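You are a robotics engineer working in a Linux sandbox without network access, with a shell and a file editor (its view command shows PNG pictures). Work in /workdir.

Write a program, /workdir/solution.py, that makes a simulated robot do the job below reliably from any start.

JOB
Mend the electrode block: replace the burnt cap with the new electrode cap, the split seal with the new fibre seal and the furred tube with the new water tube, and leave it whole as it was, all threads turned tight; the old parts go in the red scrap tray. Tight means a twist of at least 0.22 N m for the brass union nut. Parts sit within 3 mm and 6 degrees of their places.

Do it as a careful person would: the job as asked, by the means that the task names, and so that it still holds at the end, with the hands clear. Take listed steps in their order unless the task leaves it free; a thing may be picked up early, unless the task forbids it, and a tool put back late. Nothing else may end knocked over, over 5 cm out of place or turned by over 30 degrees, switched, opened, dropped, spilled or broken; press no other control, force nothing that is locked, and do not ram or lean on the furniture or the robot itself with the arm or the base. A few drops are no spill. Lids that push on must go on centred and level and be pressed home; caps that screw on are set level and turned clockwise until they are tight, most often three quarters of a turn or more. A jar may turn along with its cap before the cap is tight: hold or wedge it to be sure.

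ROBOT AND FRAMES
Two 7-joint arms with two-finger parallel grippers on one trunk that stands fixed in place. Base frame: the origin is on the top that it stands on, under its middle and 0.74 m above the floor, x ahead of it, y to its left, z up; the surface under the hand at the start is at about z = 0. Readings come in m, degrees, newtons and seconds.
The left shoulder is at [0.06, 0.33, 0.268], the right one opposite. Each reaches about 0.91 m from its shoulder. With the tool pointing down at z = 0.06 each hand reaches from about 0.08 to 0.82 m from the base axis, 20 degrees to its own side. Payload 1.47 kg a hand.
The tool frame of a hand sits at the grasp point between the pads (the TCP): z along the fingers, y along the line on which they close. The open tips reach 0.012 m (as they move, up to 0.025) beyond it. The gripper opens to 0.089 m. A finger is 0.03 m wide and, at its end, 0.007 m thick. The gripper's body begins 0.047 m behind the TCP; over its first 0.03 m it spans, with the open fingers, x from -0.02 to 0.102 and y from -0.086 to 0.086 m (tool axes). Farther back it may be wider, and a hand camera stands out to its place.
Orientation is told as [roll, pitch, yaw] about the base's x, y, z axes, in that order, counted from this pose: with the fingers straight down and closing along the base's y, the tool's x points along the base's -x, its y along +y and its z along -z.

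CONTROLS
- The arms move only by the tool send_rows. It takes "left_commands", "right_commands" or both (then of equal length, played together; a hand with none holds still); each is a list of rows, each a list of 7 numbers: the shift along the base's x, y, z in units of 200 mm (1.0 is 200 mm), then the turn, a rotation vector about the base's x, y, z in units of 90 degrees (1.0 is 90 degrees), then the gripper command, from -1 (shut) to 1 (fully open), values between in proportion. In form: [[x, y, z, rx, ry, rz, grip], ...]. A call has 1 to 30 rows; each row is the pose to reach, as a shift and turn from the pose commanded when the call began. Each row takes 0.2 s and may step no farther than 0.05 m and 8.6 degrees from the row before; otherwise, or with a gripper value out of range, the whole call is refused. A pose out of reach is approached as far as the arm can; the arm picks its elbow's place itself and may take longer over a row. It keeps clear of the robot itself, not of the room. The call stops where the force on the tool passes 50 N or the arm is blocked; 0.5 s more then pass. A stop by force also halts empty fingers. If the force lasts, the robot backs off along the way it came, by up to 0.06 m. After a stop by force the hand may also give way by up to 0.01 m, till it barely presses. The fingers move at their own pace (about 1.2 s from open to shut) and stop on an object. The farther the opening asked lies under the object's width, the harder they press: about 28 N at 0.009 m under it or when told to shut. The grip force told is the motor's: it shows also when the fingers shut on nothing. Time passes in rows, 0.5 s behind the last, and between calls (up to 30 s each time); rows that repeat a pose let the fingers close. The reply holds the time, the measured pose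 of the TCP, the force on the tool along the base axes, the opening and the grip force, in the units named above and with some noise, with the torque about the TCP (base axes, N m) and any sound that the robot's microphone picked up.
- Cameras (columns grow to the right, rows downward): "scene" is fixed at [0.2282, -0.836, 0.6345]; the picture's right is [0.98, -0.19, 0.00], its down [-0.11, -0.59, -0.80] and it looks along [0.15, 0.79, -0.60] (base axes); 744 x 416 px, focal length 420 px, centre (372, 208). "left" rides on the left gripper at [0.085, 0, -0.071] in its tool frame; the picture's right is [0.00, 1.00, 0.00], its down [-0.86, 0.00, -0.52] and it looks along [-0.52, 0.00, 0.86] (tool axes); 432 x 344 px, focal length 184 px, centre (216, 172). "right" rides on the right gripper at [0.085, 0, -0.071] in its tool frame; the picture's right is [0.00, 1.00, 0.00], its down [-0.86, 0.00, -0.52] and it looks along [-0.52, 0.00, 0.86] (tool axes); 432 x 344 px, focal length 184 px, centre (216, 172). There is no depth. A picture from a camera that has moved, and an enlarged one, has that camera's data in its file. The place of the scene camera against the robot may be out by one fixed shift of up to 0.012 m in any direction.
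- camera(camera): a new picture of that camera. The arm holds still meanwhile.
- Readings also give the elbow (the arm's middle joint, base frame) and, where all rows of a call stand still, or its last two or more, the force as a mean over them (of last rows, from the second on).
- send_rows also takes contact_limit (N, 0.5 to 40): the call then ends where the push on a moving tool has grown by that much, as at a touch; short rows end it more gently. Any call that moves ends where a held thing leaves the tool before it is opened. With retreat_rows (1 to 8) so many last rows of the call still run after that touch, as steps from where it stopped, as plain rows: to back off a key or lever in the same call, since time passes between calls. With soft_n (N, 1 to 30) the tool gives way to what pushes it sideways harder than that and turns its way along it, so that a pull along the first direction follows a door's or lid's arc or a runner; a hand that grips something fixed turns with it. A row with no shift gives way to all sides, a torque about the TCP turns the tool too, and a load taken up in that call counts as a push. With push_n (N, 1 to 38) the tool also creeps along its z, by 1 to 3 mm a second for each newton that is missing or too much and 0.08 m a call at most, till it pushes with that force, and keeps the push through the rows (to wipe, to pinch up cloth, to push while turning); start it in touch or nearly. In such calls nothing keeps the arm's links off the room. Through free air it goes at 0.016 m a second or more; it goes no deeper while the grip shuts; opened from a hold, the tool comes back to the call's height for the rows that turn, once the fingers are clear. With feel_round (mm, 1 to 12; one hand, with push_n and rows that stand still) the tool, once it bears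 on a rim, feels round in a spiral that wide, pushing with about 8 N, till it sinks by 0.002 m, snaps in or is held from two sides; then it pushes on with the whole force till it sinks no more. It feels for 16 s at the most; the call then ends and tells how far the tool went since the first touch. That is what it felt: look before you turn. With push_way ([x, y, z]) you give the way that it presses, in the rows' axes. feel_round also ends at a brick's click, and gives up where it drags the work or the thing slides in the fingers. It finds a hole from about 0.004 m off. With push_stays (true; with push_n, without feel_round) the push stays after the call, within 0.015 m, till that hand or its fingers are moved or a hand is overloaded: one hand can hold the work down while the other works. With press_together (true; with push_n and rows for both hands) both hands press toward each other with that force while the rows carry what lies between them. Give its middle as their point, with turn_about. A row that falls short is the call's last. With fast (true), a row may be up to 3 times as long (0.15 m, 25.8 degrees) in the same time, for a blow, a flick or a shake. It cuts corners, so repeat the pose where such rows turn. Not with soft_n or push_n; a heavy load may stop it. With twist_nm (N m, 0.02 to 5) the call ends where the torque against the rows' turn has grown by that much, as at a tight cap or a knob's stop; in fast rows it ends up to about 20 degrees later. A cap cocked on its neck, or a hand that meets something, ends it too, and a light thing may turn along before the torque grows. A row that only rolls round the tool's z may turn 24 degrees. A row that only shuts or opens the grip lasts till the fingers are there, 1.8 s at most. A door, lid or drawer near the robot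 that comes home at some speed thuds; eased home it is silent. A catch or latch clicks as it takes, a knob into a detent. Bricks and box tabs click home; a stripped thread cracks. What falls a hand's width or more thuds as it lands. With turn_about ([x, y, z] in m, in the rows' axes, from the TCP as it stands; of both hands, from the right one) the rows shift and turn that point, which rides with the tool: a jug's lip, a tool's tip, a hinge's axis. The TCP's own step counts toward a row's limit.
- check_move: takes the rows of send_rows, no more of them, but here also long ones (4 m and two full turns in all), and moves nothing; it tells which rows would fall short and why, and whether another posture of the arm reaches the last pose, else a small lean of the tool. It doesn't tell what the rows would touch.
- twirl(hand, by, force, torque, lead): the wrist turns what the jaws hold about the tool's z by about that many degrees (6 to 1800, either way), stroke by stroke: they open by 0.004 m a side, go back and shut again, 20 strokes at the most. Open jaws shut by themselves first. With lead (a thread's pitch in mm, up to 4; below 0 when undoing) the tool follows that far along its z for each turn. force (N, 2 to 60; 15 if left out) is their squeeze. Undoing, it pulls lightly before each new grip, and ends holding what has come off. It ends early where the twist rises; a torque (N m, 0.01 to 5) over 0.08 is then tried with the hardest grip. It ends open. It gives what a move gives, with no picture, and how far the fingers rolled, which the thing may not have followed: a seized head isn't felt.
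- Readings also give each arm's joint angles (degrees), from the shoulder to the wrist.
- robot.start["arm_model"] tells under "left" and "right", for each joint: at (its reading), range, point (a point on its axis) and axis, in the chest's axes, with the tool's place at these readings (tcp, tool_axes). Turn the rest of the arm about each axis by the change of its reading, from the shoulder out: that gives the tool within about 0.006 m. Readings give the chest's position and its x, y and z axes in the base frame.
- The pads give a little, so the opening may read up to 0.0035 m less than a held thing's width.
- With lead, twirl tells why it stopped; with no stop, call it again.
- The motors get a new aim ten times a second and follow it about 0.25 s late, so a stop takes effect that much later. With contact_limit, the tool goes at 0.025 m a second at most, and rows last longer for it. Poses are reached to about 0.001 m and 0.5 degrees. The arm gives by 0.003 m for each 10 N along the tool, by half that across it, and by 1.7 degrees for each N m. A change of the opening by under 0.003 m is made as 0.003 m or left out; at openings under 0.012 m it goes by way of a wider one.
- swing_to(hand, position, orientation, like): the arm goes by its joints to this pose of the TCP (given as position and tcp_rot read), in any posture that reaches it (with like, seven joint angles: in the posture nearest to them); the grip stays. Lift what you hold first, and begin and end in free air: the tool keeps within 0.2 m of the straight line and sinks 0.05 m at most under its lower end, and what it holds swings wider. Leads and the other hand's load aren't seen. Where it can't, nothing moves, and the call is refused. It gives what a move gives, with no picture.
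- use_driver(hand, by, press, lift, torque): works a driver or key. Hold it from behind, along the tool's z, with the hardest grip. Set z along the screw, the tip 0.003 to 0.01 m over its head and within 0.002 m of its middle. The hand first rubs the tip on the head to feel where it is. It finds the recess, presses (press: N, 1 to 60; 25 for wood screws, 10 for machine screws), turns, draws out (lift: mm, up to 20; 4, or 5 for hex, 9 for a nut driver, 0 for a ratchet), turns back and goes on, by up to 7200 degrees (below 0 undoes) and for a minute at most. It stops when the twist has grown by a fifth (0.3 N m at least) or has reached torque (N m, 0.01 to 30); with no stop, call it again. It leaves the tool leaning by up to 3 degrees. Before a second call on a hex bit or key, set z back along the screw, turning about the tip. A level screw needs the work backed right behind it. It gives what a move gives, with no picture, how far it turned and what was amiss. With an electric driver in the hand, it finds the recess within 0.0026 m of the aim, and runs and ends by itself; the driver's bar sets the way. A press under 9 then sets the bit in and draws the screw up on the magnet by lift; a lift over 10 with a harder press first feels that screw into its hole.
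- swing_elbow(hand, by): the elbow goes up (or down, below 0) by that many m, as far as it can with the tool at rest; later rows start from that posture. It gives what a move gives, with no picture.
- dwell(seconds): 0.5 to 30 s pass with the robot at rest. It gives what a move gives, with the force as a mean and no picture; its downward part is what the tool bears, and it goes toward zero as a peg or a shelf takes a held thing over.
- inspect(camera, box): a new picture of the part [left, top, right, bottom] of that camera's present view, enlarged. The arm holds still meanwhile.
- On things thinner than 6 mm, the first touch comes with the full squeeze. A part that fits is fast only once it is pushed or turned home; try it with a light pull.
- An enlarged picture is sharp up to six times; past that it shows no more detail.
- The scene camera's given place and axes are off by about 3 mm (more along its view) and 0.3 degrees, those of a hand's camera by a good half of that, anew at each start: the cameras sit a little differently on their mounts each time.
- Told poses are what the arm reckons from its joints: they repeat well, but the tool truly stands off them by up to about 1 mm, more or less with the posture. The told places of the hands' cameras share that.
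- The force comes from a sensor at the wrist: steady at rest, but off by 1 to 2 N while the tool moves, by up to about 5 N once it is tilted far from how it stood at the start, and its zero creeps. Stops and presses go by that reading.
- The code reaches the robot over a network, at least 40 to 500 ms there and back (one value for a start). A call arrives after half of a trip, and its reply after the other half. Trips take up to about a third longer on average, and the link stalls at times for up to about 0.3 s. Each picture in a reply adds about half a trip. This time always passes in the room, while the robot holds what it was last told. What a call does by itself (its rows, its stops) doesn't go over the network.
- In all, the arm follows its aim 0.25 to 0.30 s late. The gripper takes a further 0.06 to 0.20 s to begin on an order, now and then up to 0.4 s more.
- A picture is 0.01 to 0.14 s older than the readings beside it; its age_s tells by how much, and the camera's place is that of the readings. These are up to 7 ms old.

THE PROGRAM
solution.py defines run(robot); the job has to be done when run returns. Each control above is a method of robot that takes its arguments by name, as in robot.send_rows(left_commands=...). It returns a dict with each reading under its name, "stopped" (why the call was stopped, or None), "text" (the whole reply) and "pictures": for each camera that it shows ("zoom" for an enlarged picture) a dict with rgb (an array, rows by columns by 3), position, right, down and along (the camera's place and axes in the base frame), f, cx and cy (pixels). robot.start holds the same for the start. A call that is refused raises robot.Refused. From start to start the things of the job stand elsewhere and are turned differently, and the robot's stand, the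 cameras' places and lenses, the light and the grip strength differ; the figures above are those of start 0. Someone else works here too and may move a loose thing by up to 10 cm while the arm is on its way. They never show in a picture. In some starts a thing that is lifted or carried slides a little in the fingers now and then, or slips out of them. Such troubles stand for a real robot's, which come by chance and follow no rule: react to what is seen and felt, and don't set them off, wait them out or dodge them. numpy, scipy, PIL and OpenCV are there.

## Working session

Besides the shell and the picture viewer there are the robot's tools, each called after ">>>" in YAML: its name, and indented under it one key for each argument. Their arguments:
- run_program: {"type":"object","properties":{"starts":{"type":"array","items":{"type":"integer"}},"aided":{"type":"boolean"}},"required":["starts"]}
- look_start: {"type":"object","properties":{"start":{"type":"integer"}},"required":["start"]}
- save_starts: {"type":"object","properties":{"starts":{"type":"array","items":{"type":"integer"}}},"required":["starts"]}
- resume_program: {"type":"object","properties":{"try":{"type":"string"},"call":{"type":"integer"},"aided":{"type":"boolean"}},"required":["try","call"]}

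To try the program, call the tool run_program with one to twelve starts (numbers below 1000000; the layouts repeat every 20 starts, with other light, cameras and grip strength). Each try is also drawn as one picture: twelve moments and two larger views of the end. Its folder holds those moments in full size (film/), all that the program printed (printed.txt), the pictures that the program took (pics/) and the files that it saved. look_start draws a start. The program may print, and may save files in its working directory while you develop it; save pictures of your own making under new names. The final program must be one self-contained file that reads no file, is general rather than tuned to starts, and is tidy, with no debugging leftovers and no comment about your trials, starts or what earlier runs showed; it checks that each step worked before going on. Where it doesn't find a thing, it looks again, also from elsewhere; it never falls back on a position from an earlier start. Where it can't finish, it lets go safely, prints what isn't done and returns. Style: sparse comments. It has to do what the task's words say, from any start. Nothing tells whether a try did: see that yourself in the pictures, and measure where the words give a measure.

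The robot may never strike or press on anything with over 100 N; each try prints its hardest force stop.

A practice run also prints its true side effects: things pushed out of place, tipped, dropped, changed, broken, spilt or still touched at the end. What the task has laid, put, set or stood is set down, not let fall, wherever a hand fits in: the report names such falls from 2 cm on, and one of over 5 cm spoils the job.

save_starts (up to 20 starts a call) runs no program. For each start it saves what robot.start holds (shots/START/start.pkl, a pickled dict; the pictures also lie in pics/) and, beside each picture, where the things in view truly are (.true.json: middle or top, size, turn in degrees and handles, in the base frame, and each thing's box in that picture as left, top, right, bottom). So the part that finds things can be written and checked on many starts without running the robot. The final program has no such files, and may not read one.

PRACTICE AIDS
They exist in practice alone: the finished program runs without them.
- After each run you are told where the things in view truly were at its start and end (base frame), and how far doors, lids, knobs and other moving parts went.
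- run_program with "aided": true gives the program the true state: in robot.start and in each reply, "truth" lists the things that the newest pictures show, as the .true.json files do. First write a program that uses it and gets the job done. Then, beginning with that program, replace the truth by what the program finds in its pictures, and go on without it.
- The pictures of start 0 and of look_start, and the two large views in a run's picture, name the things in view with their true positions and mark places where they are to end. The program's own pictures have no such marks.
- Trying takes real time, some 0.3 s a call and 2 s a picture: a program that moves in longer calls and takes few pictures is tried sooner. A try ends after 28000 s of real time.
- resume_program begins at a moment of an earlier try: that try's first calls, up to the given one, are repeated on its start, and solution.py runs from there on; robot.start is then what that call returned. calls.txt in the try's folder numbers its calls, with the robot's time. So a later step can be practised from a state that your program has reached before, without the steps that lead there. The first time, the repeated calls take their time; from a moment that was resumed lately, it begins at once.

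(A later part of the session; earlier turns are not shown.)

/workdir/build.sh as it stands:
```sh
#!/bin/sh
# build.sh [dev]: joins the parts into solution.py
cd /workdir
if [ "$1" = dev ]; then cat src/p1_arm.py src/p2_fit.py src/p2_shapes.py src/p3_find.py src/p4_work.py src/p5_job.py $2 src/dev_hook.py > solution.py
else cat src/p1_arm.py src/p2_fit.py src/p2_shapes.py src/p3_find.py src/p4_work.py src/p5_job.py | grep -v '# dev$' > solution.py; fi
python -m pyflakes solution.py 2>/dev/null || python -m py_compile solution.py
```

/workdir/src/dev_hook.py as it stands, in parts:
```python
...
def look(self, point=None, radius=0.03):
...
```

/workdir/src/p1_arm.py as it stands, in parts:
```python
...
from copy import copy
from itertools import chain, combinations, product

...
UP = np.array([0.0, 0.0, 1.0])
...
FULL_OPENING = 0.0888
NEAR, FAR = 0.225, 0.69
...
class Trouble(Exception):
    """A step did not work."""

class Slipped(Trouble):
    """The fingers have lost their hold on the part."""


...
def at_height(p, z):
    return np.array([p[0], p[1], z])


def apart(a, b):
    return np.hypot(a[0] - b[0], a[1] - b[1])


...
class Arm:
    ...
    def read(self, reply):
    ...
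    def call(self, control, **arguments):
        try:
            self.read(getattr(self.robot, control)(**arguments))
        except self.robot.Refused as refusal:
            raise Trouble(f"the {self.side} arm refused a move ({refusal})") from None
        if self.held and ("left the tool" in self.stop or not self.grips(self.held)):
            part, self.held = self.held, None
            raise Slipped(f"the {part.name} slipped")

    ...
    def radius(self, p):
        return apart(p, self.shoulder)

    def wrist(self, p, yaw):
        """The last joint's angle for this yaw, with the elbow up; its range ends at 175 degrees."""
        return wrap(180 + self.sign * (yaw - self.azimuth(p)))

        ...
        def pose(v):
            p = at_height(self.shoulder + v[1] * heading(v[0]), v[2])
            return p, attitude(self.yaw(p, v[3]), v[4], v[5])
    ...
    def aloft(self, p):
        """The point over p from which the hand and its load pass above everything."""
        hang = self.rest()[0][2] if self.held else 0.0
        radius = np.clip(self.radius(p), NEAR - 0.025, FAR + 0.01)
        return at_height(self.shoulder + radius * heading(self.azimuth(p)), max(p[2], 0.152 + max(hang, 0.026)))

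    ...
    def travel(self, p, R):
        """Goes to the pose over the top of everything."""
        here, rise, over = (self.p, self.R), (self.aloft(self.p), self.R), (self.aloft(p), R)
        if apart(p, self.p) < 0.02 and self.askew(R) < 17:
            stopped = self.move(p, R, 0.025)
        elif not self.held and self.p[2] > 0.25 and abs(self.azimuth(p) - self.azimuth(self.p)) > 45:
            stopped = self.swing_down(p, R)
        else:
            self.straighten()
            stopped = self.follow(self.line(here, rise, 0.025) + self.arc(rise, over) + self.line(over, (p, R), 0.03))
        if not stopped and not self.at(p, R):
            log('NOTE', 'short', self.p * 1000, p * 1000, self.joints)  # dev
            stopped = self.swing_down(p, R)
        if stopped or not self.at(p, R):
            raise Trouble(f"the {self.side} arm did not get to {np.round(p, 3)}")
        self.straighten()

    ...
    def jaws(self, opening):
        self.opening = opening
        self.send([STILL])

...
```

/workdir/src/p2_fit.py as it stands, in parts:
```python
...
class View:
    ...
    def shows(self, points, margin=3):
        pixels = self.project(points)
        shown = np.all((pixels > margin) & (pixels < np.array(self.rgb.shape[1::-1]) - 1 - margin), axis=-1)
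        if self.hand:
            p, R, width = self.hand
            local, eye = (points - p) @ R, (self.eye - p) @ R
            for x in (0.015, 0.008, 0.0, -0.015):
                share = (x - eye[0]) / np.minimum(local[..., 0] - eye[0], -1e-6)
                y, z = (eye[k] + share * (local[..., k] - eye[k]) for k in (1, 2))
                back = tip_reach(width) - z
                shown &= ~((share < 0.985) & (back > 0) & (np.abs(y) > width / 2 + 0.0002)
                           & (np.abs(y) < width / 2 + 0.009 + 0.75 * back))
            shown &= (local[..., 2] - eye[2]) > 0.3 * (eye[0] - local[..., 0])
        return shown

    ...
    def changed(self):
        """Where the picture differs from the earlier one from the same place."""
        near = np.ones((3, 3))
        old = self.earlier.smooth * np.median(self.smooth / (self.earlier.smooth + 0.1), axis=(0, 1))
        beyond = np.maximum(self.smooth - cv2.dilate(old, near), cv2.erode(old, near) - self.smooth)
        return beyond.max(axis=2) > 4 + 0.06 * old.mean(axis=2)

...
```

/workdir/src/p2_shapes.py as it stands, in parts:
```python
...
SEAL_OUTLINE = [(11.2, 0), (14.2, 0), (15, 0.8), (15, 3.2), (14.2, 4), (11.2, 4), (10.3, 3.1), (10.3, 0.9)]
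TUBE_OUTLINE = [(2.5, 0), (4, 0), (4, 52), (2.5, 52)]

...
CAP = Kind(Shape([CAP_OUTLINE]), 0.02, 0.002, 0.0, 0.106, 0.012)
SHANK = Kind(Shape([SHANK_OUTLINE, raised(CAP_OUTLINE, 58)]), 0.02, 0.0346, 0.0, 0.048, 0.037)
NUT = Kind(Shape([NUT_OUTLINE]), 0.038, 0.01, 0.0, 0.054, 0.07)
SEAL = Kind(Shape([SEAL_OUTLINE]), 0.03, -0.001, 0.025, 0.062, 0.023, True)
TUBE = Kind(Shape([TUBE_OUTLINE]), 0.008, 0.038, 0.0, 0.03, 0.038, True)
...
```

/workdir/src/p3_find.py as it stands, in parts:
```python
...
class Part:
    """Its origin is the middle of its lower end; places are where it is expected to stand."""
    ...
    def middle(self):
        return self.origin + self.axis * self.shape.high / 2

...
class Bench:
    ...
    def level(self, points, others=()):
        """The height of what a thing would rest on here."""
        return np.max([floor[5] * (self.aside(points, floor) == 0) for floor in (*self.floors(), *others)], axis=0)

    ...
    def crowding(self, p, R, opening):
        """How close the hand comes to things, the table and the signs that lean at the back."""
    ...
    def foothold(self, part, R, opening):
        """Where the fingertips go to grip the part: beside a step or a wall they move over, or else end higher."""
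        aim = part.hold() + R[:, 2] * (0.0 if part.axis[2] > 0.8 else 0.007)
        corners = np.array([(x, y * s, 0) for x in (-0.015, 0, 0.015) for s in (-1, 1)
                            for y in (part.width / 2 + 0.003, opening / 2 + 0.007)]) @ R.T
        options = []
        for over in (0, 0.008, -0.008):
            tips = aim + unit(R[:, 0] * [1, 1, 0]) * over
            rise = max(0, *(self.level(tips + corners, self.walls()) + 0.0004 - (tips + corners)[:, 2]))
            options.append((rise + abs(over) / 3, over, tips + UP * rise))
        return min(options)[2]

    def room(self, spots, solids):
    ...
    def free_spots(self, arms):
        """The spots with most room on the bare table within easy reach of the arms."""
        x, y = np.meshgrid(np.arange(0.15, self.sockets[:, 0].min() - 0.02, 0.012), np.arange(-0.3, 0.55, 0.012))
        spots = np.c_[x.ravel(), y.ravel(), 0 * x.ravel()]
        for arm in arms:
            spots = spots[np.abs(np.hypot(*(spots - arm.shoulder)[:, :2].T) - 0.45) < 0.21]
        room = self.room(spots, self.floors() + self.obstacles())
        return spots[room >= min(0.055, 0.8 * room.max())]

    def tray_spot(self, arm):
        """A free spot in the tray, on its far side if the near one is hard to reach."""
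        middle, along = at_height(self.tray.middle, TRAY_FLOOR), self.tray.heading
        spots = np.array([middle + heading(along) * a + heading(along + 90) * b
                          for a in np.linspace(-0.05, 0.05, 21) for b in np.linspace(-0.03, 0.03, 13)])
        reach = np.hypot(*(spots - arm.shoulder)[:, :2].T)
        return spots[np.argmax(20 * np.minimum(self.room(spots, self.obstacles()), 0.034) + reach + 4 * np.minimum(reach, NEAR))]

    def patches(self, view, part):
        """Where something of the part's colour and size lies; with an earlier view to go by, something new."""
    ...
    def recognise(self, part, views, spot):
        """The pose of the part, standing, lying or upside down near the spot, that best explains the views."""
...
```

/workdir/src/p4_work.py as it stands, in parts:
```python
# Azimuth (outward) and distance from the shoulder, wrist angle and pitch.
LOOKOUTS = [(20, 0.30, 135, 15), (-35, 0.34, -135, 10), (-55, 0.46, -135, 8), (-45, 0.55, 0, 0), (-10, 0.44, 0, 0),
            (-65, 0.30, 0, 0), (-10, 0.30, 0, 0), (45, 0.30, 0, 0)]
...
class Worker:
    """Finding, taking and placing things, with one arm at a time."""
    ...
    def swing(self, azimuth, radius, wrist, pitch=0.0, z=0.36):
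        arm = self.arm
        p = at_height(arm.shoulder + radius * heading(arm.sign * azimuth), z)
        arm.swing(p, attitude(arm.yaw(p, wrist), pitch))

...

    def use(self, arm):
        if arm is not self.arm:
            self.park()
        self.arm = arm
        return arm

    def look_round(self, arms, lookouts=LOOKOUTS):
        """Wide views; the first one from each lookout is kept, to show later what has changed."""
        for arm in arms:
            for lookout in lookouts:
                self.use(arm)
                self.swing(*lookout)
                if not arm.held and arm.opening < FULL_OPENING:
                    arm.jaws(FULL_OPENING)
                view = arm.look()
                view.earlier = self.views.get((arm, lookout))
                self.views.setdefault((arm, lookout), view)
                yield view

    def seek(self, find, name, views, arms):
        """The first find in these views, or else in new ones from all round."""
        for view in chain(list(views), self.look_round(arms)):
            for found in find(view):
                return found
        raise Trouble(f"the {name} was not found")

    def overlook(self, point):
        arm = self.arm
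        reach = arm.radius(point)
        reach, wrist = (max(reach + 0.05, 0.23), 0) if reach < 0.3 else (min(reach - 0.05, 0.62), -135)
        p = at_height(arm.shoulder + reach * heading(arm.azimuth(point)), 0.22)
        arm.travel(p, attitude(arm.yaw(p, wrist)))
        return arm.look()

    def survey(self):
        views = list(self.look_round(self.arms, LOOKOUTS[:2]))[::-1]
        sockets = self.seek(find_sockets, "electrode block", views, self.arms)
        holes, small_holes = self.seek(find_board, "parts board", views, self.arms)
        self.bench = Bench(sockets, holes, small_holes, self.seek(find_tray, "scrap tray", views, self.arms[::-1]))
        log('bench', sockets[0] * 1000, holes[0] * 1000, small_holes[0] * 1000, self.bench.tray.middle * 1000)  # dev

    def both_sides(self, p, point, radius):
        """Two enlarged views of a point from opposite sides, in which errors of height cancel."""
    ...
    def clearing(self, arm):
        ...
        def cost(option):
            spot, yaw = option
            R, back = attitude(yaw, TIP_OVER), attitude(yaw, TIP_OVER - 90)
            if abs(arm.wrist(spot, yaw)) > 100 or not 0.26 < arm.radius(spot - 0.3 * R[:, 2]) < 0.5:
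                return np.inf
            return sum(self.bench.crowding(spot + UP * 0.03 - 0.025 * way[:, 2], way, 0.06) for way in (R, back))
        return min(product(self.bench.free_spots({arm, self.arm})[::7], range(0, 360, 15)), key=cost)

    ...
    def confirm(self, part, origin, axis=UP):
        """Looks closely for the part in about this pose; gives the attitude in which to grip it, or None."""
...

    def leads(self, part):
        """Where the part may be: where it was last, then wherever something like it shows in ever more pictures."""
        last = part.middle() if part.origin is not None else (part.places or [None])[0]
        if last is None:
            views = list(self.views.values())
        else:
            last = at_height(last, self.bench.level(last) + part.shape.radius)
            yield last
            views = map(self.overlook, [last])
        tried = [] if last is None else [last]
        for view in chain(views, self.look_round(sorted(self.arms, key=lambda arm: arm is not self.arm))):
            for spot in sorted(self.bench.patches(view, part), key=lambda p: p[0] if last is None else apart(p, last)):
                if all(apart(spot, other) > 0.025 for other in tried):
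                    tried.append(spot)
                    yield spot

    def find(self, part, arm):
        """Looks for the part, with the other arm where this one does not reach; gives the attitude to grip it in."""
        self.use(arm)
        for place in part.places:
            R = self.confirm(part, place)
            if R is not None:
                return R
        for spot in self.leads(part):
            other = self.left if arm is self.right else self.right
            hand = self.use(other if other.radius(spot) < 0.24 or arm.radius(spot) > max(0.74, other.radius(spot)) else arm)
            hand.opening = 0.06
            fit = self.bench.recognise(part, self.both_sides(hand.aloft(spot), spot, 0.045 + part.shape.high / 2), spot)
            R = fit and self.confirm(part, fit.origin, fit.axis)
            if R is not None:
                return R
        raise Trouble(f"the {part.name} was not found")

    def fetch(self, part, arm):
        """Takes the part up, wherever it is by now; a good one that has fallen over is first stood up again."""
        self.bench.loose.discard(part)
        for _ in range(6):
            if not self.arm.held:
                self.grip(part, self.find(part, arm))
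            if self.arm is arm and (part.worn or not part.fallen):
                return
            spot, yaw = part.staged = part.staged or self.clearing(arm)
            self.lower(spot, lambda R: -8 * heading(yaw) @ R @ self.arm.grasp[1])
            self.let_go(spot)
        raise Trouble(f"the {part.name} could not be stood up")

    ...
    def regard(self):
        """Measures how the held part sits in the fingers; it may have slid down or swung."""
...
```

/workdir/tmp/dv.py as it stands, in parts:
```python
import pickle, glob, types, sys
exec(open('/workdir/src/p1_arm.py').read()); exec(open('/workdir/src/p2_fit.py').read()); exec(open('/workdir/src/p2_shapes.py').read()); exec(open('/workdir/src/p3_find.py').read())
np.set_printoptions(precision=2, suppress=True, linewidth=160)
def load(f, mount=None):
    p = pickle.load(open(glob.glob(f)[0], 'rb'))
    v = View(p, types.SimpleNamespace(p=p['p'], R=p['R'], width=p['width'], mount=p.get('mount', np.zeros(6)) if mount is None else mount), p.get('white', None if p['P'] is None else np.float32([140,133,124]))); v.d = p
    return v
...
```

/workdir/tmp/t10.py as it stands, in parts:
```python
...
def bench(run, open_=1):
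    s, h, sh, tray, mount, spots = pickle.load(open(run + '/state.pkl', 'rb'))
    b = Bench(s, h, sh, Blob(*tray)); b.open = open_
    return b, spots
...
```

View /workdir/tmp/a.png

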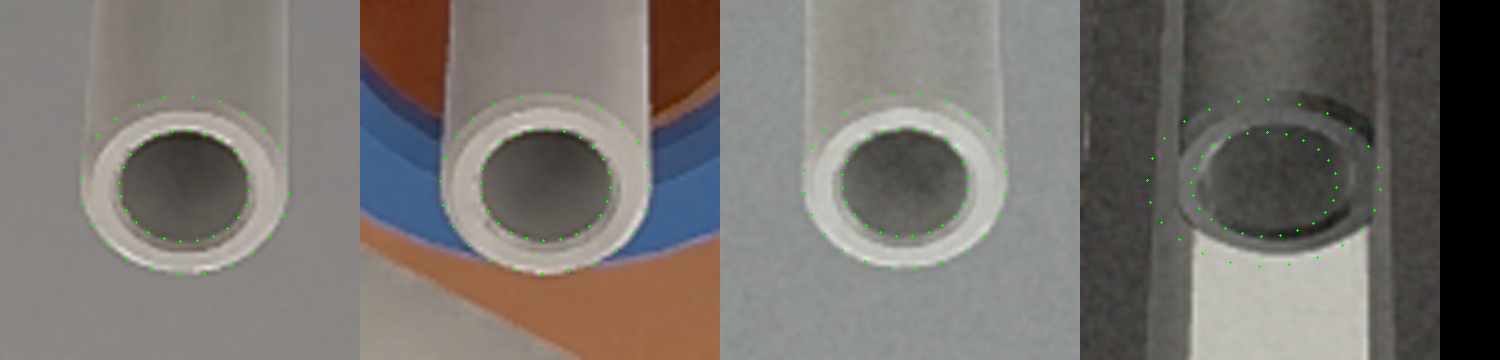

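```bash
cd /workdir && cat > tmp/t15.py <<'E'
exec(open('/workdir/tmp/dv.py').read()); exec(open('/workdir/src/p4_work.py').read())
from copy import copy
out = []
def log(*a): out.append(a)
K = {'new cap': CAP, 'shank': SHANK, 'seal': SEAL, 'nut': NUT, 'tube': TUBE}
res = {}
for f in sorted(glob.glob(sys.argv[1] + '/*regard.pkl')):
    d = pickle.load(open(f, 'rb'))
    if len(sys.argv) > 2 and d['held'] not in sys.argv[2:]: continue
    v = load(f)
    w = Worker.__new__(Worker); w.picture = lambda *a: v
    w.arm = types.SimpleNamespace(p=d['p'], R=d['R'], grasp=d['grasp'], held=Part(d['held'], K[d['held']], None))
    out.clear(); w.regard()
    o = out[0]
    res.setdefault(d['held'], []).append(np.r_[o[6] - o[3], o[7] - o[4], o[-1].max()])
    if len(sys.argv) > 2: print(f[5:22], res[d['held']][-1], o[-1])
for k, r in res.items(): r = np.array(r); print(k, len(r), 'mean', r.mean(0), 'sd', r.std(0), 'max', np.abs(r).max(0))
E
python tmp/t15.py 'runs/03[01]*'; python tmp/t15.py 'runs/03[01]*' tube
python - <<'E'
p='src/p2_shapes.py'; s=open(p).read()
s=s.replace("TUBE_OUTLINE = [(2.5, 0), (4, 0), (4, 52), (2.5, 52)]","TUBE_OUTLINE = [(2.5, 0), (3.6, 0, 0), (4, 0.4), (4, 51.6, 0), (3.6, 52), (2.8, 52), (2.5, 51.7, 0)]")
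open(p,'w').write(s)
E
python tmp/t15.py 'runs/03[01]*' tube
python - <<'E'
p='src/p2_fit.py'; s=open(p).read()
s=s.replace("(np.abs(y) > width / 2 + 0.0002)","(np.abs(y) > width / 2 - 0.0004)").replace("(share < 0.985)","(share < 1.05)")
open(p,'w').write(s)
E
python tmp/t15.py 'runs/03[01]*' tube;python tmp/t15.py 'runs/03[01]*'
```

```text
new cap 8 mean [-0.35  0.17  0.05  0.2  -0.03  0.91] sd [0.62 0.46 0.65 0.92 0.09 0.04] max [1.08 0.96 1.16 1.65 0.15 0.96]
shank 32 mean [ 0.08  0.13  0.44 -0.63  0.04  0.63] sd [0.43 0.42 0.37 0.31 0.21 0.03] max [0.9  0.82 0.93 1.16 0.44 0.69]
seal 11 mean [-0.19  0.27  0.08  0.02 -0.1   0.8 ] sd [0.36 0.5  0.5  0.35 0.19 0.02] max [0.79 1.04 0.92 0.78 0.47 0.86]
nut 16 mean [-0.56  0.09  0.34 -0.05 -0.1   0.87] sd [0.42 0.52 0.43 0.18 0.17 0.02] max [1.27 1.19 1.37 0.45 0.54 0.91]
tube 8 mean [-0.52  0.18  0.47  0.28  0.    0.77] sd [1.11 0.48 1.07 0.53 0.32 0.06] max [2.78 1.05 2.19 1.37 0.67 0.87]
030_start26/053_r [-1.66 -0.39  0.78  0.1  -0.01  0.77] [0.75 0.71 0.47 0.38 0.77 0.73]
030_start27/053_r [ 0.07  0.75  0.65  0.03 -0.13  0.69] [0.69 0.61 0.45 0.43 0.68 0.37]
030_start28/056_r [-0.04  0.08  0.49  0.11  0.05  0.87] [0.87 0.82 0.68 0.56 0.8  0.73]
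031_start30/063_r [-2.78 -0.3   2.19 -0.48  0.67  0.7 ] [0.68 0.61 0.45 0.39 0.61 0.7 ]
031_start31/059_r [ 0.19  1.05  0.96 -0.13 -0.34  0.73] [0.73 0.69 0.5  0.48 0.72 0.61]
031_start33/053_r [-0.53  0.4   0.32  0.59 -0.26  0.79] [0.79 0.75 0.45 0.4  0.71 0.59]
031_start34/071_r [-0.47 -0.17  0.25  0.64  0.31  0.83] [0.83 0.75 0.61 0.49 0.8  0.68]
031_start35/067_r [ 1.03 -0.   -1.93  1.37 -0.28  0.77] [0.72 0.67 0.59 0.49 0.77 0.59]
tube 8 mean [-0.52  0.18  0.47  0.28  0.    0.77] sd [1.11 0.48 1.07 0.53 0.32 0.06] max [2.78 1.05 2.19 1.37 0.67 0.87]
030_start26/053_r [-1.21 -0.37  0.44 -0.51 -0.11  0.72] [0.71 0.63 0.47 0.45 0.72 0.68]
030_start27/053_r [ 0.51  0.75  0.35 -0.54 -0.13  0.67] [0.67 0.59 0.44 0.46 0.64 0.34]
030_start28/056_r [ 0.38  0.07  0.22 -0.47  0.09  0.85] [0.85 0.81 0.69 0.53 0.78 0.69]
031_start30/063_r [-2.19 -0.3   1.65 -1.    0.65  0.74] [0.73 0.7  0.64 0.42 0.65 0.74]
031_start31/059_r [ 0.69  1.01  0.55 -0.73 -0.2   0.84] [0.84 0.78 0.5  0.47 0.79 0.63]
031_start33/053_r [-0.07  0.41 -0.02  0.   -0.3   0.78] [0.78 0.73 0.46 0.4  0.7  0.64]
031_start34/071_r [ 0.93 -0.19 -1.73  0.54  0.42  0.8 ] [0.8  0.76 0.59 0.48 0.8  0.66]
031_start35/067_r [ 0.03 -0.01  0.25  0.03  0.1   0.76] [0.76 0.7  0.54 0.45 0.67 0.61]
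tube 8 mean [-0.12  0.17  0.21 -0.33  0.06  0.77] sd [1.   0.47 0.87 0.46 0.31 0.06] max [2.19 1.01 1.73 1.   0.65 0.85]
030_start26/053_r [-0.38 -0.36 -1.    0.25 -0.17  0.78] [0.78 0.65 0.48 0.42 0.72 0.67]
030_start27/053_r [ 0.44  0.74  0.45 -0.52 -0.17  0.73] [0.73 0.66 0.48 0.46 0.65 0.4 ]
030_start28/056_r [ 0.39  0.05  0.22 -0.52  0.29  0.89] [0.89 0.84 0.64 0.49 0.82 0.73]
031_start30/063_r [-0.56 -0.28 -1.05  0.42  0.61  0.92] [0.92 0.76 0.7  0.42 0.85 0.76]
031_start31/059_r [ 0.67  1.01  0.6  -0.75 -0.24  0.84] [0.84 0.79 0.57 0.53 0.79 0.66]
031_start33/053_r [-0.03  0.44 -0.08  0.01 -0.51  0.81] [0.81 0.75 0.44 0.39 0.74 0.69]
031_start34/071_r [-0.1  -0.15  0.06  0.02  0.11  0.87] [0.87 0.81 0.59 0.46 0.77 0.71]
031_start35/067_r [ 0.12  0.04  0.11 -0.13 -0.24  0.77] [0.77 0.76 0.54 0.43 0.72 0.68]
tube 8 mean [ 0.07  0.19 -0.09 -0.15 -0.04  0.83] sd [0.39 0.46 0.58 0.38 0.33 0.06] max [0.67 1.01 1.05 0.75 0.61 0.92]
new cap 8 mean [-0.36  0.16  0.09  0.07 -0.02  0.93] sd [0.7  0.47 0.65 0.79 0.1  0.04] max [1.61 0.95 1.12 1.65 0.17 0.96]
shank 32 mean [ 0.15  0.13  0.22 -0.45  0.03  0.57] sd [0.41 0.44 0.39 0.34 0.18 0.03] max [0.94 0.88 0.81 1.   0.4  0.66]
seal 11 mean [-0.14  0.27  0.03 -0.03 -0.11  0.82] sd [0.36 0.5  0.52 0.35 0.19 0.02] max [0.7  1.04 0.86 0.74 0.47 0.86]
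nut 16 mean [-0.58  0.09  0.36 -0.05 -0.1   0.87] sd [0.42 0.52 0.44 0.18 0.17 0.02] max [1.3  1.19 1.42 0.44 0.55 0.91]
tube 8 mean [ 0.07  0.19 -0.09 -0.15 -0.04  0.83] sd [0.39 0.46 0.58 0.38 0.33 0.06] max [0.67 1.01 1.05 0.75 0.61 0.92]
```

```bash
cd /workdir && python - <<'E'
p='src/p1_arm.py'; s=open(p).read()
s=s.replace("""def apart(a, b):
    return np.hypot(a[0] - b[0], a[1] - b[1])
""","""def apart(a, b):
    return np.linalg.norm(np.asarray(a)[..., :2] - np.asarray(b)[..., :2], axis=-1)
""")
s=s.replace("""    def wrist(self, p, yaw):
""","""    def reaches(self, p):
        \"\"\"Whether the hand gets there without meeting the other arm's base.\"\"\"
        return (self.radius(p) < FAR + 0.05) & (apart(p, self.shoulder * [1, -1, 1]) > 0.27)

    def wrist(self, p, yaw):
""")
open(p,'w').write(s)

p='src/p3_find.py'; s=open(p).read()
s=s.replace("""            spots = spots[np.abs(np.hypot(*(spots - arm.shoulder)[:, :2].T) - 0.45) < 0.21]
""","""            spots = spots[arm.reaches(spots) & (np.abs(arm.radius(spots) - 0.45) < 0.21)]
""")
s=s.replace("""        reach = np.hypot(*(spots - arm.shoulder)[:, :2].T)
""","""        reach = arm.radius(spots)
""")
s=s.replace("""        return min(options)[2]
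""","""        tips = min(options)[2]
        if R[2, 2] > -0.7:
            # The fingers must not stand out under the part once it is upright.
            up = part.axis * -np.sign(part.axis @ R[:, 2])
            tips = tips + up * max(0, 0.001 - part.shape.high / 2 - np.min((tips + corners - part.middle()) @ up))
        return tips
""")
open(p,'w').write(s)

p='src/p4_work.py'; s=open(p).read()
s=s.replace("""            for lookout in lookouts:
                self.use(arm)
                self.swing(*lookout)
                if not arm.held and arm.opening < FULL_OPENING:
""","""            for lookout in lookouts:
                self.use(arm)
                try:
                    self.swing(*lookout)
                except Unreachable:
                    continue
                if not arm.held and arm.opening < FULL_OPENING:
""")
s=s.replace("""            return sum(self.bench.crowding(spot + UP * 0.03 - 0.025 * way[:, 2], way, 0.06) for way in (R, back))
""","""            crowding = sum(self.bench.crowding(spot + UP * 0.03 - 0.025 * way[:, 2], way, 0.06) for way in (R, back))
            return crowding + 0.3 * apart(spot, self.arm.p) - 0.3 * spot[0]
""")
s=s.replace("""    def use(self, arm):
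        if arm is not self.arm:
""","""    def use(self, arm, spot=None):
        \"\"\"Goes on with that arm, or with the other one if it alone reaches the spot.\"\"\"
        if spot is not None and not arm.reaches(spot):
            arm = next((other for other in self.arms if other.reaches(spot)), arm)
        if arm is not self.arm:
""")
s=s.replace("""    def overlook(self, point):
        arm = self.arm
""","""    def overlook(self, point):
        arm = self.use(self.arm, point)
""")
i=s.index("    def find(self, part, arm):"); j=s.index("    def fetch(self, part, arm):")
s=s[:i]+'''    def examine(self, part, spot):
        """Looks for the part near the spot, however it lies; gives the attitude in which to grip it, or None."""
        self.arm.opening = 0.06
        fit = self.bench.recognise(part, self.both_sides(self.arm.aloft(spot), spot, 0.045 + part.shape.high / 2), spot)
        return fit and self.confirm(part, fit.origin, fit.axis)

    def find(self, part, arm):
        """Tries the places where the part should stand, then those where it may lie; gives the attitude to grip it in."""
        for check, spot in chain(product([self.confirm], part.places), zip(repeat(self.examine), self.leads(part))):
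            self.use(arm, spot)
            with suppress(Unreachable):
                R = check(part, spot)
                if R is not None:
                    return R
        raise Trouble(f"the {part.name} was not found")

'''+s[j:]
open(p,'w').write(s)

p='src/p1_arm.py'; s=open(p).read()
s=s.replace("from itertools import chain, combinations, product","from itertools import chain, combinations, product, repeat")
s=s.replace('''class Slipped(Trouble):''','''class Unreachable(Trouble):
    """The arm cannot get to a pose."""


class Slipped(Trouble):''')
s=s.replace('raise Trouble(f"the {self.side} arm refused','raise Unreachable(f"the {self.side} arm refused')
s=s.replace('raise Trouble(f"the {self.side} arm did not get','raise Unreachable(f"the {self.side} arm did not get')
open(p,'w').write(s)

p='src/dev_hook.py'; s=open(p).read()
s+='''_survey = Worker.survey
def survey(self):
    _survey(self); b = self.bench
    pickle.dump((b.sockets, b.holes, b.small_holes, tuple(b.tray), None, None), open('bench.pkl', 'wb'))
Worker.survey = survey
'''
open(p,'w').write(s)
E
grep -n "overlook" src/p*.py; ./build.sh dev
```

```text
src/p4_work.py:56:    def overlook(self, point):
src/p4_work.py:177:            views = map(self.overlook, [last])
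src/p5_job.py:16:        bench.tray = self.seek(find_tray, "scrap tray", [self.overlook(bench.tray.middle)], [arm])
```

```bash
cd /workdir && python - <<'E'
p='src/p4_work.py'; s=open(p).read()
s=s.replace("        arm = self.use(self.arm, point)\n","        arm = self.arm\n")
i=s.index("    def leads(self, part):"); j=s.index("    def examine(self")
s=s[:i]+'''    def leads(self, part):
        """Where the part may be: where it was last, then wherever something like it shows in ever more pictures."""
        views, tried = list(self.views.values()), []
        last = part.middle() if part.origin is not None else next(iter(part.places), None)
        if last is not None:
            views, tried = [], [at_height(last, self.bench.level(last) + part.shape.radius)]
            yield tried[0]
            with suppress(Unreachable):
                views.append(self.overlook(last))
        for view in chain(views, self.look_round(sorted(self.arms, key=lambda arm: arm is not self.arm))):
            for spot in sorted(self.bench.patches(view, part), key=lambda p: p[0] if last is None else apart(p, last)):
                if all(apart(spot, other) > 0.025 for other in tried):
                    tried.append(spot)
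                    yield spot

'''+s[j:]
i=s.index("    def look_round(self"); j=s.index("    def seek(self")
s=s[:i]+'''    def view_from(self, arm, lookout):
        self.use(arm)
        self.swing(*lookout)
        if not arm.held and arm.opening < FULL_OPENING:
            arm.jaws(FULL_OPENING)
        view = arm.look()
        view.earlier = self.views.get((arm, lookout))
        return view

    def look_round(self, arms):
        for lookouts in (LOOKOUTS[:3], LOOKOUTS[3:]):
            for arm, lookout in product(arms, lookouts):
                with suppress(Unreachable):
                    yield self.view_from(arm, lookout)

'''+s[j:]
s=s.replace("""        views = list(self.look_round(self.arms, LOOKOUTS[:2]))[::-1]
""","""        \"\"\"Finds the block, the board and the tray. The pictures are kept, to show later what has changed.\"\"\"
        for key in product(self.arms, LOOKOUTS[:3]):
            with suppress(Unreachable):
                self.views[key] = self.view_from(*key)
        views = list(self.views.values())[::-1]
""")
s=s.replace("LOOKOUTS = [(20, 0.30, 135, 15), (-35, 0.34, -135, 10), (-55, 0.46, -135, 8), (-45, 0.55, 0, 0),","LOOKOUTS = [(20, 0.30, 135, 15), (-45, 0.55, 0, 0), (-35, 0.34, -135, 10), (-55, 0.46, -135, 8),")
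open(p,'w').write(s)
E
./build.sh dev; sed -n 1,80p src/p4_work.py | head -70
```

```text
# Azimuth (outward) and distance from the shoulder, wrist angle and pitch.
LOOKOUTS = [(20, 0.30, 135, 15), (-45, 0.55, 0, 0), (-35, 0.34, -135, 10), (-55, 0.46, -135, 8), (-10, 0.44, 0, 0),
            (-65, 0.30, 0, 0), (-10, 0.30, 0, 0), (45, 0.30, 0, 0)]
TIP_OVER = 60


class Worker:
    """Finding, taking and placing things, with one arm at a time."""

    def __init__(self, robot):
        self.arms = self.left, self.right = Arm(robot, "left"), Arm(robot, "right")
        self.arm, self.bench, self.views = self.right, None, {}

    def swing(self, azimuth, radius, wrist, pitch=0.0, z=0.36):
        arm = self.arm
        p = at_height(arm.shoulder + radius * heading(arm.sign * azimuth), z)
        arm.swing(p, attitude(arm.yaw(p, wrist), pitch))

    def park(self):
        self.swing(65, 0.38, -120, z=0.33)

    def use(self, arm, spot=None):
        """Goes on with that arm, or with the other one if it alone reaches the spot."""
        if spot is not None and not arm.reaches(spot):
            arm = next((other for other in self.arms if other.reaches(spot)), arm)
        if arm is not self.arm:
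            self.park()
        self.arm = arm
        return arm

    def view_from(self, arm, lookout):
        self.use(arm)
        self.swing(*lookout)
        if not arm.held and arm.opening < FULL_OPENING:
            arm.jaws(FULL_OPENING)
        view = arm.look()
        view.earlier = self.views.get((arm, lookout))
        return view

    def look_round(self, arms):
        for lookouts in (LOOKOUTS[:3], LOOKOUTS[3:]):
            for arm, lookout in product(arms, lookouts):
                with suppress(Unreachable):
                    yield self.view_from(arm, lookout)

    def seek(self, find, name, views, arms):
        """The first find in these views, or else in new ones from all round."""
        for view in chain(list(views), self.look_round(arms)):
            for found in find(view):
                return found
        raise Trouble(f"the {name} was not found")

    def overlook(self, point):
        arm = self.arm
        reach = arm.radius(point)
        reach, wrist = (max(reach + 0.05, 0.23), 0) if reach < 0.3 else (min(reach - 0.05, 0.62), -135)
        p = at_height(arm.shoulder + reach * heading(arm.azimuth(point)), 0.22)
        arm.travel(p, attitude(arm.yaw(p, wrist)))
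        return arm.look()

    def survey(self):
        """Finds the block, the board and the tray. The pictures are kept, to show later what has changed."""
        for key in product(self.arms, LOOKOUTS[:3]):
            with suppress(Unreachable):
                self.views[key] = self.view_from(*key)
        views = list(self.views.values())[::-1]
        sockets = self.seek(find_sockets, "electrode block", views, self.arms)
        holes, small_holes = self.seek(find_board, "parts board", views, self.arms)
```

>>> run_program:
  starts: [32,36,37,38,39,40]

```text
start 32: the program ran to its end; ended at 701 s after 390 calls; force stops 0; side effects: none; picture: runs/033_start32/film.png
truly, at the start (base frame, m): electrode shank middle [0.35, 0.105, 0.081], turned -90.0 degrees; fibre seal middle [0.279, 0.351, 0.028], turned -78.0 degrees; electrode shank middle [0.35, 0.035, 0.081], turned -90.0 degrees; water tube middle [0.41, 0.316, 0.032], turned -78.0 degrees; electrode shank middle [0.35, -0.035, 0.081], turned -90.0 degrees; electrode shank middle [0.35, -0.105, 0.081], turned -90.0 degrees; brass union nut middle [0.35, 0.105, 0.065], turned -90.0 degrees; brass union nut middle [0.35, 0.035, 0.065], turned -90.0 degrees; electrode cap middle [0.35, 0.035, 0.117], turned -90.0 degrees; brass union nut middle [0.35, -0.035, 0.065], turned -90.0 degrees; electrode cap middle [0.35, -0.035, 0.117], turned -90.0 degrees; brass union nut middle [0.35, -0.105, 0.065], turned -90.0 degrees; electrode cap middle [0.35, -0.105, 0.117], turned -90.0 degrees; burnt cap middle [0.35, 0.105, 0.117], turned -90.0 degrees; scrap tray top [0.289, -0.349, 0.004], turned -58.0 degrees; grey parts board middle [0.465, -0.31, 0.013], turned -90.0 degrees
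truly, at the end (base frame, m): electrode shank middle [0.35, 0.105, 0.081], turned -90.0 degrees; electrode shank middle [0.35, 0.035, 0.081], turned -116.0 degrees; electrode shank middle [0.35, -0.035, 0.081], turned -123.0 degrees; electrode shank middle [0.35, -0.105, 0.081], turned -90.0 degrees; brass union nut middle [0.35, 0.105, 0.065], turned -90.0 degrees; electrode cap middle [0.35, 0.105, 0.117], turned -49.0 degrees; brass union nut middle [0.35, 0.035, 0.065], turned 105.0 degrees; electrode cap middle [0.35, 0.035, 0.117], turned -117.0 degrees; brass union nut middle [0.35, -0.035, 0.065], turned 99.0 degrees; electrode cap middle [0.35, -0.035, 0.117], turned -124.0 degrees; brass union nut middle [0.35, -0.105, 0.065], turned -90.0 degrees; electrode cap middle [0.35, -0.105, 0.117], turned -90.0 degrees; burnt cap middle [0.328, -0.374, 0.015], turned 179.0 degrees; split seal middle [0.304, -0.335, 0.006], turned -164.0 degrees; scrap tray top [0.289, -0.349, 0.004], turned -58.0 degrees
[203s c108 p27] NOTE lowered nut True [-0.24  0.52  5.4 ]
[591s c323 p60] SLIP nut [222.27 -34.88  19.84] 0.0 22.7
Trying again: the nut slipped.
[603s c333 p62] SLIP nut [222.05 -32.32  91.11] 0.0 20.7
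Trying again: the nut slipped.
The block is mended.

start 36: the program ran to its end; ended at 688 s after 357 calls; force stops 0; side effects: none; picture: runs/033_start36/film.png
truly, at the start (base frame, m): electrode shank middle [0.4, -0.095, 0.081], turned -90.0 degrees; fibre seal middle [0.218, 0.211, 0.028], turned -110.0 degrees; electrode shank middle [0.4, -0.165, 0.081], turned -90.0 degrees; water tube middle [0.313, 0.113, 0.032], turned -110.0 degrees; electrode shank middle [0.4, -0.235, 0.081], turned -90.0 degrees; electrode shank middle [0.4, -0.305, 0.081], turned -90.0 degrees; brass union nut middle [0.4, -0.095, 0.065], turned -90.0 degrees; electrode cap middle [0.49, -0.064, 0.011], turned 92.0 degrees; brass union nut middle [0.4, -0.165, 0.065], turned -90.0 degrees; electrode cap middle [0.4, -0.165, 0.117], turned -90.0 degrees; brass union nut middle [0.4, -0.235, 0.065], turned -90.0 degrees; electrode cap middle [0.4, -0.235, 0.117], turned -90.0 degrees; brass union nut middle [0.4, -0.305, 0.065], turned -90.0 degrees; electrode cap middle [0.4, -0.305, 0.117], turned -90.0 degrees; burnt cap middle [0.4, -0.095, 0.117], turned -90.0 degrees; scrap tray top [0.227, -0.429, 0.004], turned -124.0 degrees
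truly, at the end (base frame, m): electrode shank middle [0.4, -0.095, 0.081], turned -90.0 degrees; fibre seal middle [0.4, -0.166, 0.064], turned 145.0 degrees; electrode shank middle [0.4, -0.165, 0.081], turned -128.0 degrees; electrode shank middle [0.4, -0.235, 0.081], turned -127.0 degrees; electrode shank middle [0.4, -0.305, 0.081], turned -90.0 degrees; brass union nut middle [0.4, -0.095, 0.065], turned -90.0 degrees; electrode cap middle [0.4, -0.095, 0.117], turned 118.0 degrees; brass union nut middle [0.4, -0.165, 0.065], turned 92.0 degrees; electrode cap middle [0.4, -0.165, 0.117], turned -128.0 degrees; brass union nut middle [0.4, -0.235, 0.065], turned 93.0 degrees; electrode cap middle [0.4, -0.235, 0.117], turned -127.0 degrees; brass union nut middle [0.4, -0.305, 0.065], turned -90.0 degrees; electrode cap middle [0.4, -0.305, 0.117], turned -90.0 degrees; burnt cap middle [0.274, -0.408, 0.015], turned -145.0 degrees; split seal middle [0.224, -0.482, 0.006], turned -168.0 degrees; red scrap tray middle [0.227, -0.43, 0.018], turned -124.0 degrees
[614s c320 p63] NOTE slid nut [ 0.04 -0.53  4.02] [1.55 0.45] 0.91
The block is mended.

start 37: the program ran to its end; ended at 751 s after 380 calls; force stops 0; side effects: none; picture: runs/033_start37/film.png
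truly, at the start (base frame, m): electrode shank middle [0.4, 0.205, 0.081], turned -90.0 degrees; fibre seal middle [0.306, 0.448, 0.028], turned -78.0 degrees; electrode shank middle [0.4, 0.135, 0.081], turned -90.0 degrees; water tube middle [0.438, 0.414, 0.032], turned -78.0 degrees; electrode shank middle [0.4, 0.065, 0.081], turned -90.0 degrees; electrode shank middle [0.4, -0.005, 0.081], turned -90.0 degrees; brass union nut middle [0.4, 0.205, 0.065], turned -90.0 degrees; electrode cap middle [0.568, 0.096, 0.011], turned -82.0 degrees; brass union nut middle [0.4, 0.135, 0.065], turned -90.0 degrees; electrode cap middle [0.4, 0.135, 0.117], turned -90.0 degrees; brass union nut middle [0.4, 0.065, 0.065], turned -90.0 degrees; electrode cap middle [0.4, 0.065, 0.117], turned -90.0 degrees; brass union nut middle [0.4, -0.005, 0.065], turned -90.0 degrees; electrode cap middle [0.4, -0.005, 0.117], turned -90.0 degrees; burnt cap middle [0.4, 0.205, 0.117], turned -90.0 degrees; scrap tray top [0.226, -0.218, 0.004], turned -58.0 degrees
truly, at the end (base frame, m): electrode shank middle [0.4, 0.205, 0.081], turned -90.0 degrees; fibre seal middle [0.4, 0.135, 0.064], turned 130.0 degrees; electrode shank middle [0.4, 0.135, 0.081], turned -105.0 degrees; water tube middle [0.4, 0.065, 0.056], turned -132.0 degrees; electrode shank middle [0.4, 0.065, 0.081], turned -108.0 degrees; electrode shank middle [0.4, -0.005, 0.081], turned -90.0 degrees; brass union nut middle [0.4, 0.205, 0.065], turned -90.0 degrees; electrode cap middle [0.4, 0.205, 0.117], turned -63.0 degrees; brass union nut middle [0.4, 0.135, 0.065], turned 105.0 degrees; electrode cap middle [0.4, 0.135, 0.117], turned -105.0 degrees; brass union nut middle [0.4, 0.065, 0.065],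 turned 108.0 degrees; electrode cap middle [0.4, 0.065, 0.117], turned -108.0 degrees; brass union nut middle [0.4, -0.005, 0.065], turned -90.0 degrees; electrode cap middle [0.4, -0.005, 0.117], turned -90.0 degrees; burnt cap middle [0.223, -0.173, 0.015], turned -104.0 degrees; split seal middle [0.266, -0.24, 0.006], turned -81.0 degrees
The block is mended.

start 38: the program ran to its end; ended at 748 s after 357 calls; force stops 0; side effects: none; picture: runs/033_start38/film.png
truly, at the start (base frame, m): electrode shank middle [0.4, 0.055, 0.081], turned -90.0 degrees; fibre seal middle [0.318, 0.276, 0.028], turned -74.0 degrees; electrode shank middle [0.4, -0.015, 0.081], turned -90.0 degrees; water tube middle [0.452, 0.253, 0.032], turned -74.0 degrees; electrode shank middle [0.4, -0.085, 0.081], turned -90.0 degrees; electrode shank middle [0.4, -0.155, 0.081], turned -90.0 degrees; brass union nut middle [0.4, 0.055, 0.065], turned -90.0 degrees; electrode cap middle [0.29, 0.096, 0.011], turned 98.0 degrees; brass union nut middle [0.4, -0.015, 0.065], turned -90.0 degrees; electrode cap middle [0.4, -0.015, 0.117], turned -90.0 degrees; brass union nut middle [0.4, -0.085, 0.065], turned -90.0 degrees; electrode cap middle [0.4, -0.085, 0.117], turned -90.0 degrees; brass union nut middle [0.4, -0.155, 0.065], turned -90.0 degrees; electrode cap middle [0.4, -0.155, 0.117], turned -90.0 degrees; burnt cap middle [0.4, 0.055, 0.117], turned -90.0 degrees; scrap tray top [0.221, -0.124, 0.004], turned -105.0 degrees
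truly, at the end (base frame, m): electrode shank middle [0.4, 0.055, 0.081], turned -90.0 degrees; fibre seal middle [0.4, -0.015, 0.064], turned 125.0 degrees; electrode shank middle [0.4, -0.015, 0.081], turned -119.0 degrees; water tube middle [0.4, -0.085, 0.056], turned -112.0 degrees; electrode shank middle [0.4, -0.085, 0.081], turned -121.0 degrees; electrode shank middle [0.4, -0.155, 0.081], turned -90.0 degrees; brass union nut middle [0.4, 0.055, 0.065], turned -90.0 degrees; electrode cap middle [0.4, 0.055, 0.117], turned 104.0 degrees; brass union nut middle [0.4, -0.015, 0.065], turned 70.0 degrees; electrode cap middle [0.4, -0.015, 0.117], turned -119.0 degrees; brass union nut middle [0.4, -0.085, 0.065], turned 53.0 degrees; electrode cap middle [0.4, -0.085, 0.117], turned -121.0 degrees; brass union nut middle [0.4, -0.155, 0.065], turned -90.0 degrees; electrode cap middle [0.4, -0.155, 0.117], turned -90.0 degrees; burnt cap middle [0.25, -0.088, 0.015], turned -132.0 degrees; scrap tray top [0.221, -0.122, 0.004], turned -105.0 degrees
The block is mended.

start 39: the program ran to its end; ended at 648 s after 358 calls; force stops 0; side effects: none; picture: runs/033_start39/film.png
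truly, at the start (base frame, m): electrode shank middle [0.4, 0.055, 0.081], turned -90.0 degrees; fibre seal middle [0.339, 0.311, 0.028], turned -99.0 degrees; electrode shank middle [0.4, -0.015, 0.081], turned -90.0 degrees; water tube middle [0.45, 0.233, 0.032], turned -99.0 degrees; electrode shank middle [0.4, -0.085, 0.081], turned -90.0 degrees; electrode shank middle [0.4, -0.155, 0.081], turned -90.0 degrees; brass union nut middle [0.4, 0.055, 0.065], turned -90.0 degrees; electrode cap middle [0.103, 0.187, 0.011], turned -3.0 degrees; brass union nut middle [0.4, -0.015, 0.065], turned -90.0 degrees; electrode cap middle [0.4, -0.015, 0.117], turned -90.0 degrees; brass union nut middle [0.4, -0.085, 0.065], turned -90.0 degrees; electrode cap middle [0.4, -0.085, 0.117], turned -90.0 degrees; brass union nut middle [0.4, -0.155, 0.065], turned -90.0 degrees; electrode cap middle [0.4, -0.155, 0.117], turned -90.0 degrees; burnt cap middle [0.4, 0.055, 0.117], turned -90.0 degrees; scrap tray top [0.304, -0.395, 0.004], turned -77.0 degrees
truly, at the end (base frame, m): electrode shank middle [0.4, 0.054, 0.081], turned -90.0 degrees; electrode shank middle [0.4, -0.015, 0.081], turned -104.0 degrees; water tube middle [0.45, 0.233, 0.032], turned -99.0 degrees; fibre seal middle [0.401, -0.084, 0.064], turned -97.0 degrees; electrode shank middle [0.4, -0.085, 0.082], turned -98.0 degrees; electrode shank middle [0.4, -0.155, 0.081], turned -90.0 degrees; brass union nut middle [0.4, 0.055, 0.065], turned -90.0 degrees; electrode cap middle [0.491, -0.003, 0.01], turned -122.0 degrees; brass union nut middle [0.4, -0.015, 0.065], turned 85.0 degrees; electrode cap middle [0.4, -0.015, 0.117], turned -104.0 degrees; brass union nut middle [0.282,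 -0.169, 0.019], turned 164.0 degrees; electrode cap middle [0.4, -0.085, 0.117], turned -98.0 degrees; brass union nut middle [0.4, -0.155, 0.065], turned -90.0 degrees; electrode cap middle [0.4, -0.155, 0.117], turned -90.0 degrees; burnt cap middle [0.334, -0.43, 0.015], turned 166.0 degrees; split seal middle [0.323, -0.386, 0.006], turned 175.0 degrees
[297s c168 p40] SLIP shank [502.14 163.64  99.98] 0.0 22.6
Trying again: the shank slipped.
[312s c180 p42] SLIP shank [501.63 164.55  99.92] 0.0 22.5
Trying again: the shank slipped.
[479s c269 p51] SLIP nut [281.88 -83.29  23.1 ] 0.0 22.3
Trying again: the nut slipped.
Trying again: the fingers met something at the nut.
Trying again: the fingers met something at the nut.
Trying again: the fingers met something at the nut.
Trying again: the fingers met something at the nut.
Stopped: the fingers met something at the nut.
Not done: the furred tube is not replaced.
Not done: socket 3 is not closed and tight.

start 40: the program ran to its end; ended at 680 s after 358 calls; force stops 0; side effects: none; picture: runs/033_start40/film.png
truly, at the start (base frame, m): electrode shank middle [0.35, 0.005, 0.081], turned -90.0 degrees; fibre seal middle [0.266, 0.318, 0.028], turned -116.0 degrees; electrode shank middle [0.35, -0.065, 0.081], turned -90.0 degrees; water tube middle [0.35, 0.211, 0.032], turned -116.0 degrees; electrode shank middle [0.35, -0.135, 0.081], turned -90.0 degrees; electrode shank middle [0.35, -0.205, 0.081], turned -90.0 degrees; brass union nut middle [0.35, 0.005, 0.065], turned -90.0 degrees; electrode cap middle [0.211, 0.051, 0.011], turned -7.0 degrees; brass union nut middle [0.35, -0.065, 0.065], turned -90.0 degrees; electrode cap middle [0.35, -0.065, 0.117], turned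 -90.0 degrees; brass union nut middle [0.35, -0.135, 0.065], turned -90.0 degrees; electrode cap middle [0.35, -0.135, 0.117], turned -90.0 degrees; brass union nut middle [0.35, -0.205, 0.065], turned -90.0 degrees; electrode cap middle [0.35, -0.205, 0.117], turned -90.0 degrees; burnt cap middle [0.35, 0.005, 0.117], turned -90.0 degrees; scrap tray top [0.257, -0.368, 0.004], turned -117.0 degrees
truly, at the end (base frame, m): electrode shank middle [0.35, 0.005, 0.081], turned -90.0 degrees; fibre seal middle [0.35, -0.065, 0.064], turned 142.0 degrees; electrode shank middle [0.35, -0.065, 0.081], turned -123.0 degrees; water tube middle [0.35, -0.135, 0.056], turned -157.0 degrees; electrode shank middle [0.35, -0.135, 0.081], turned -128.0 degrees; electrode shank middle [0.35, -0.205, 0.081], turned -90.0 degrees; brass union nut middle [0.35, 0.005, 0.065], turned -90.0 degrees; electrode cap middle [0.35, 0.005, 0.117], turned 6.0 degrees; brass union nut middle [0.35, -0.065, 0.065], turned 72.0 degrees; electrode cap middle [0.35, -0.065, 0.117], turned -123.0 degrees; brass union nut middle [0.35, -0.135, 0.065], turned 92.0 degrees; electrode cap middle [0.35, -0.135, 0.117], turned -128.0 degrees; brass union nut middle [0.35, -0.205, 0.065], turned -90.0 degrees; electrode cap middle [0.35, -0.205, 0.117], turned -90.0 degrees; burnt cap middle [0.294, -0.341, 0.015], turned -142.0 degrees; split seal middle [0.278, -0.385, 0.006], turned 107.0 degrees
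[186s c100 p27] NOTE short [274.  -67.7 187.2] [222.  -60.   56.4] [ 142.2   56.2 -100.9  120.1   55.1   81.7  175.5]
The block is mended.
```

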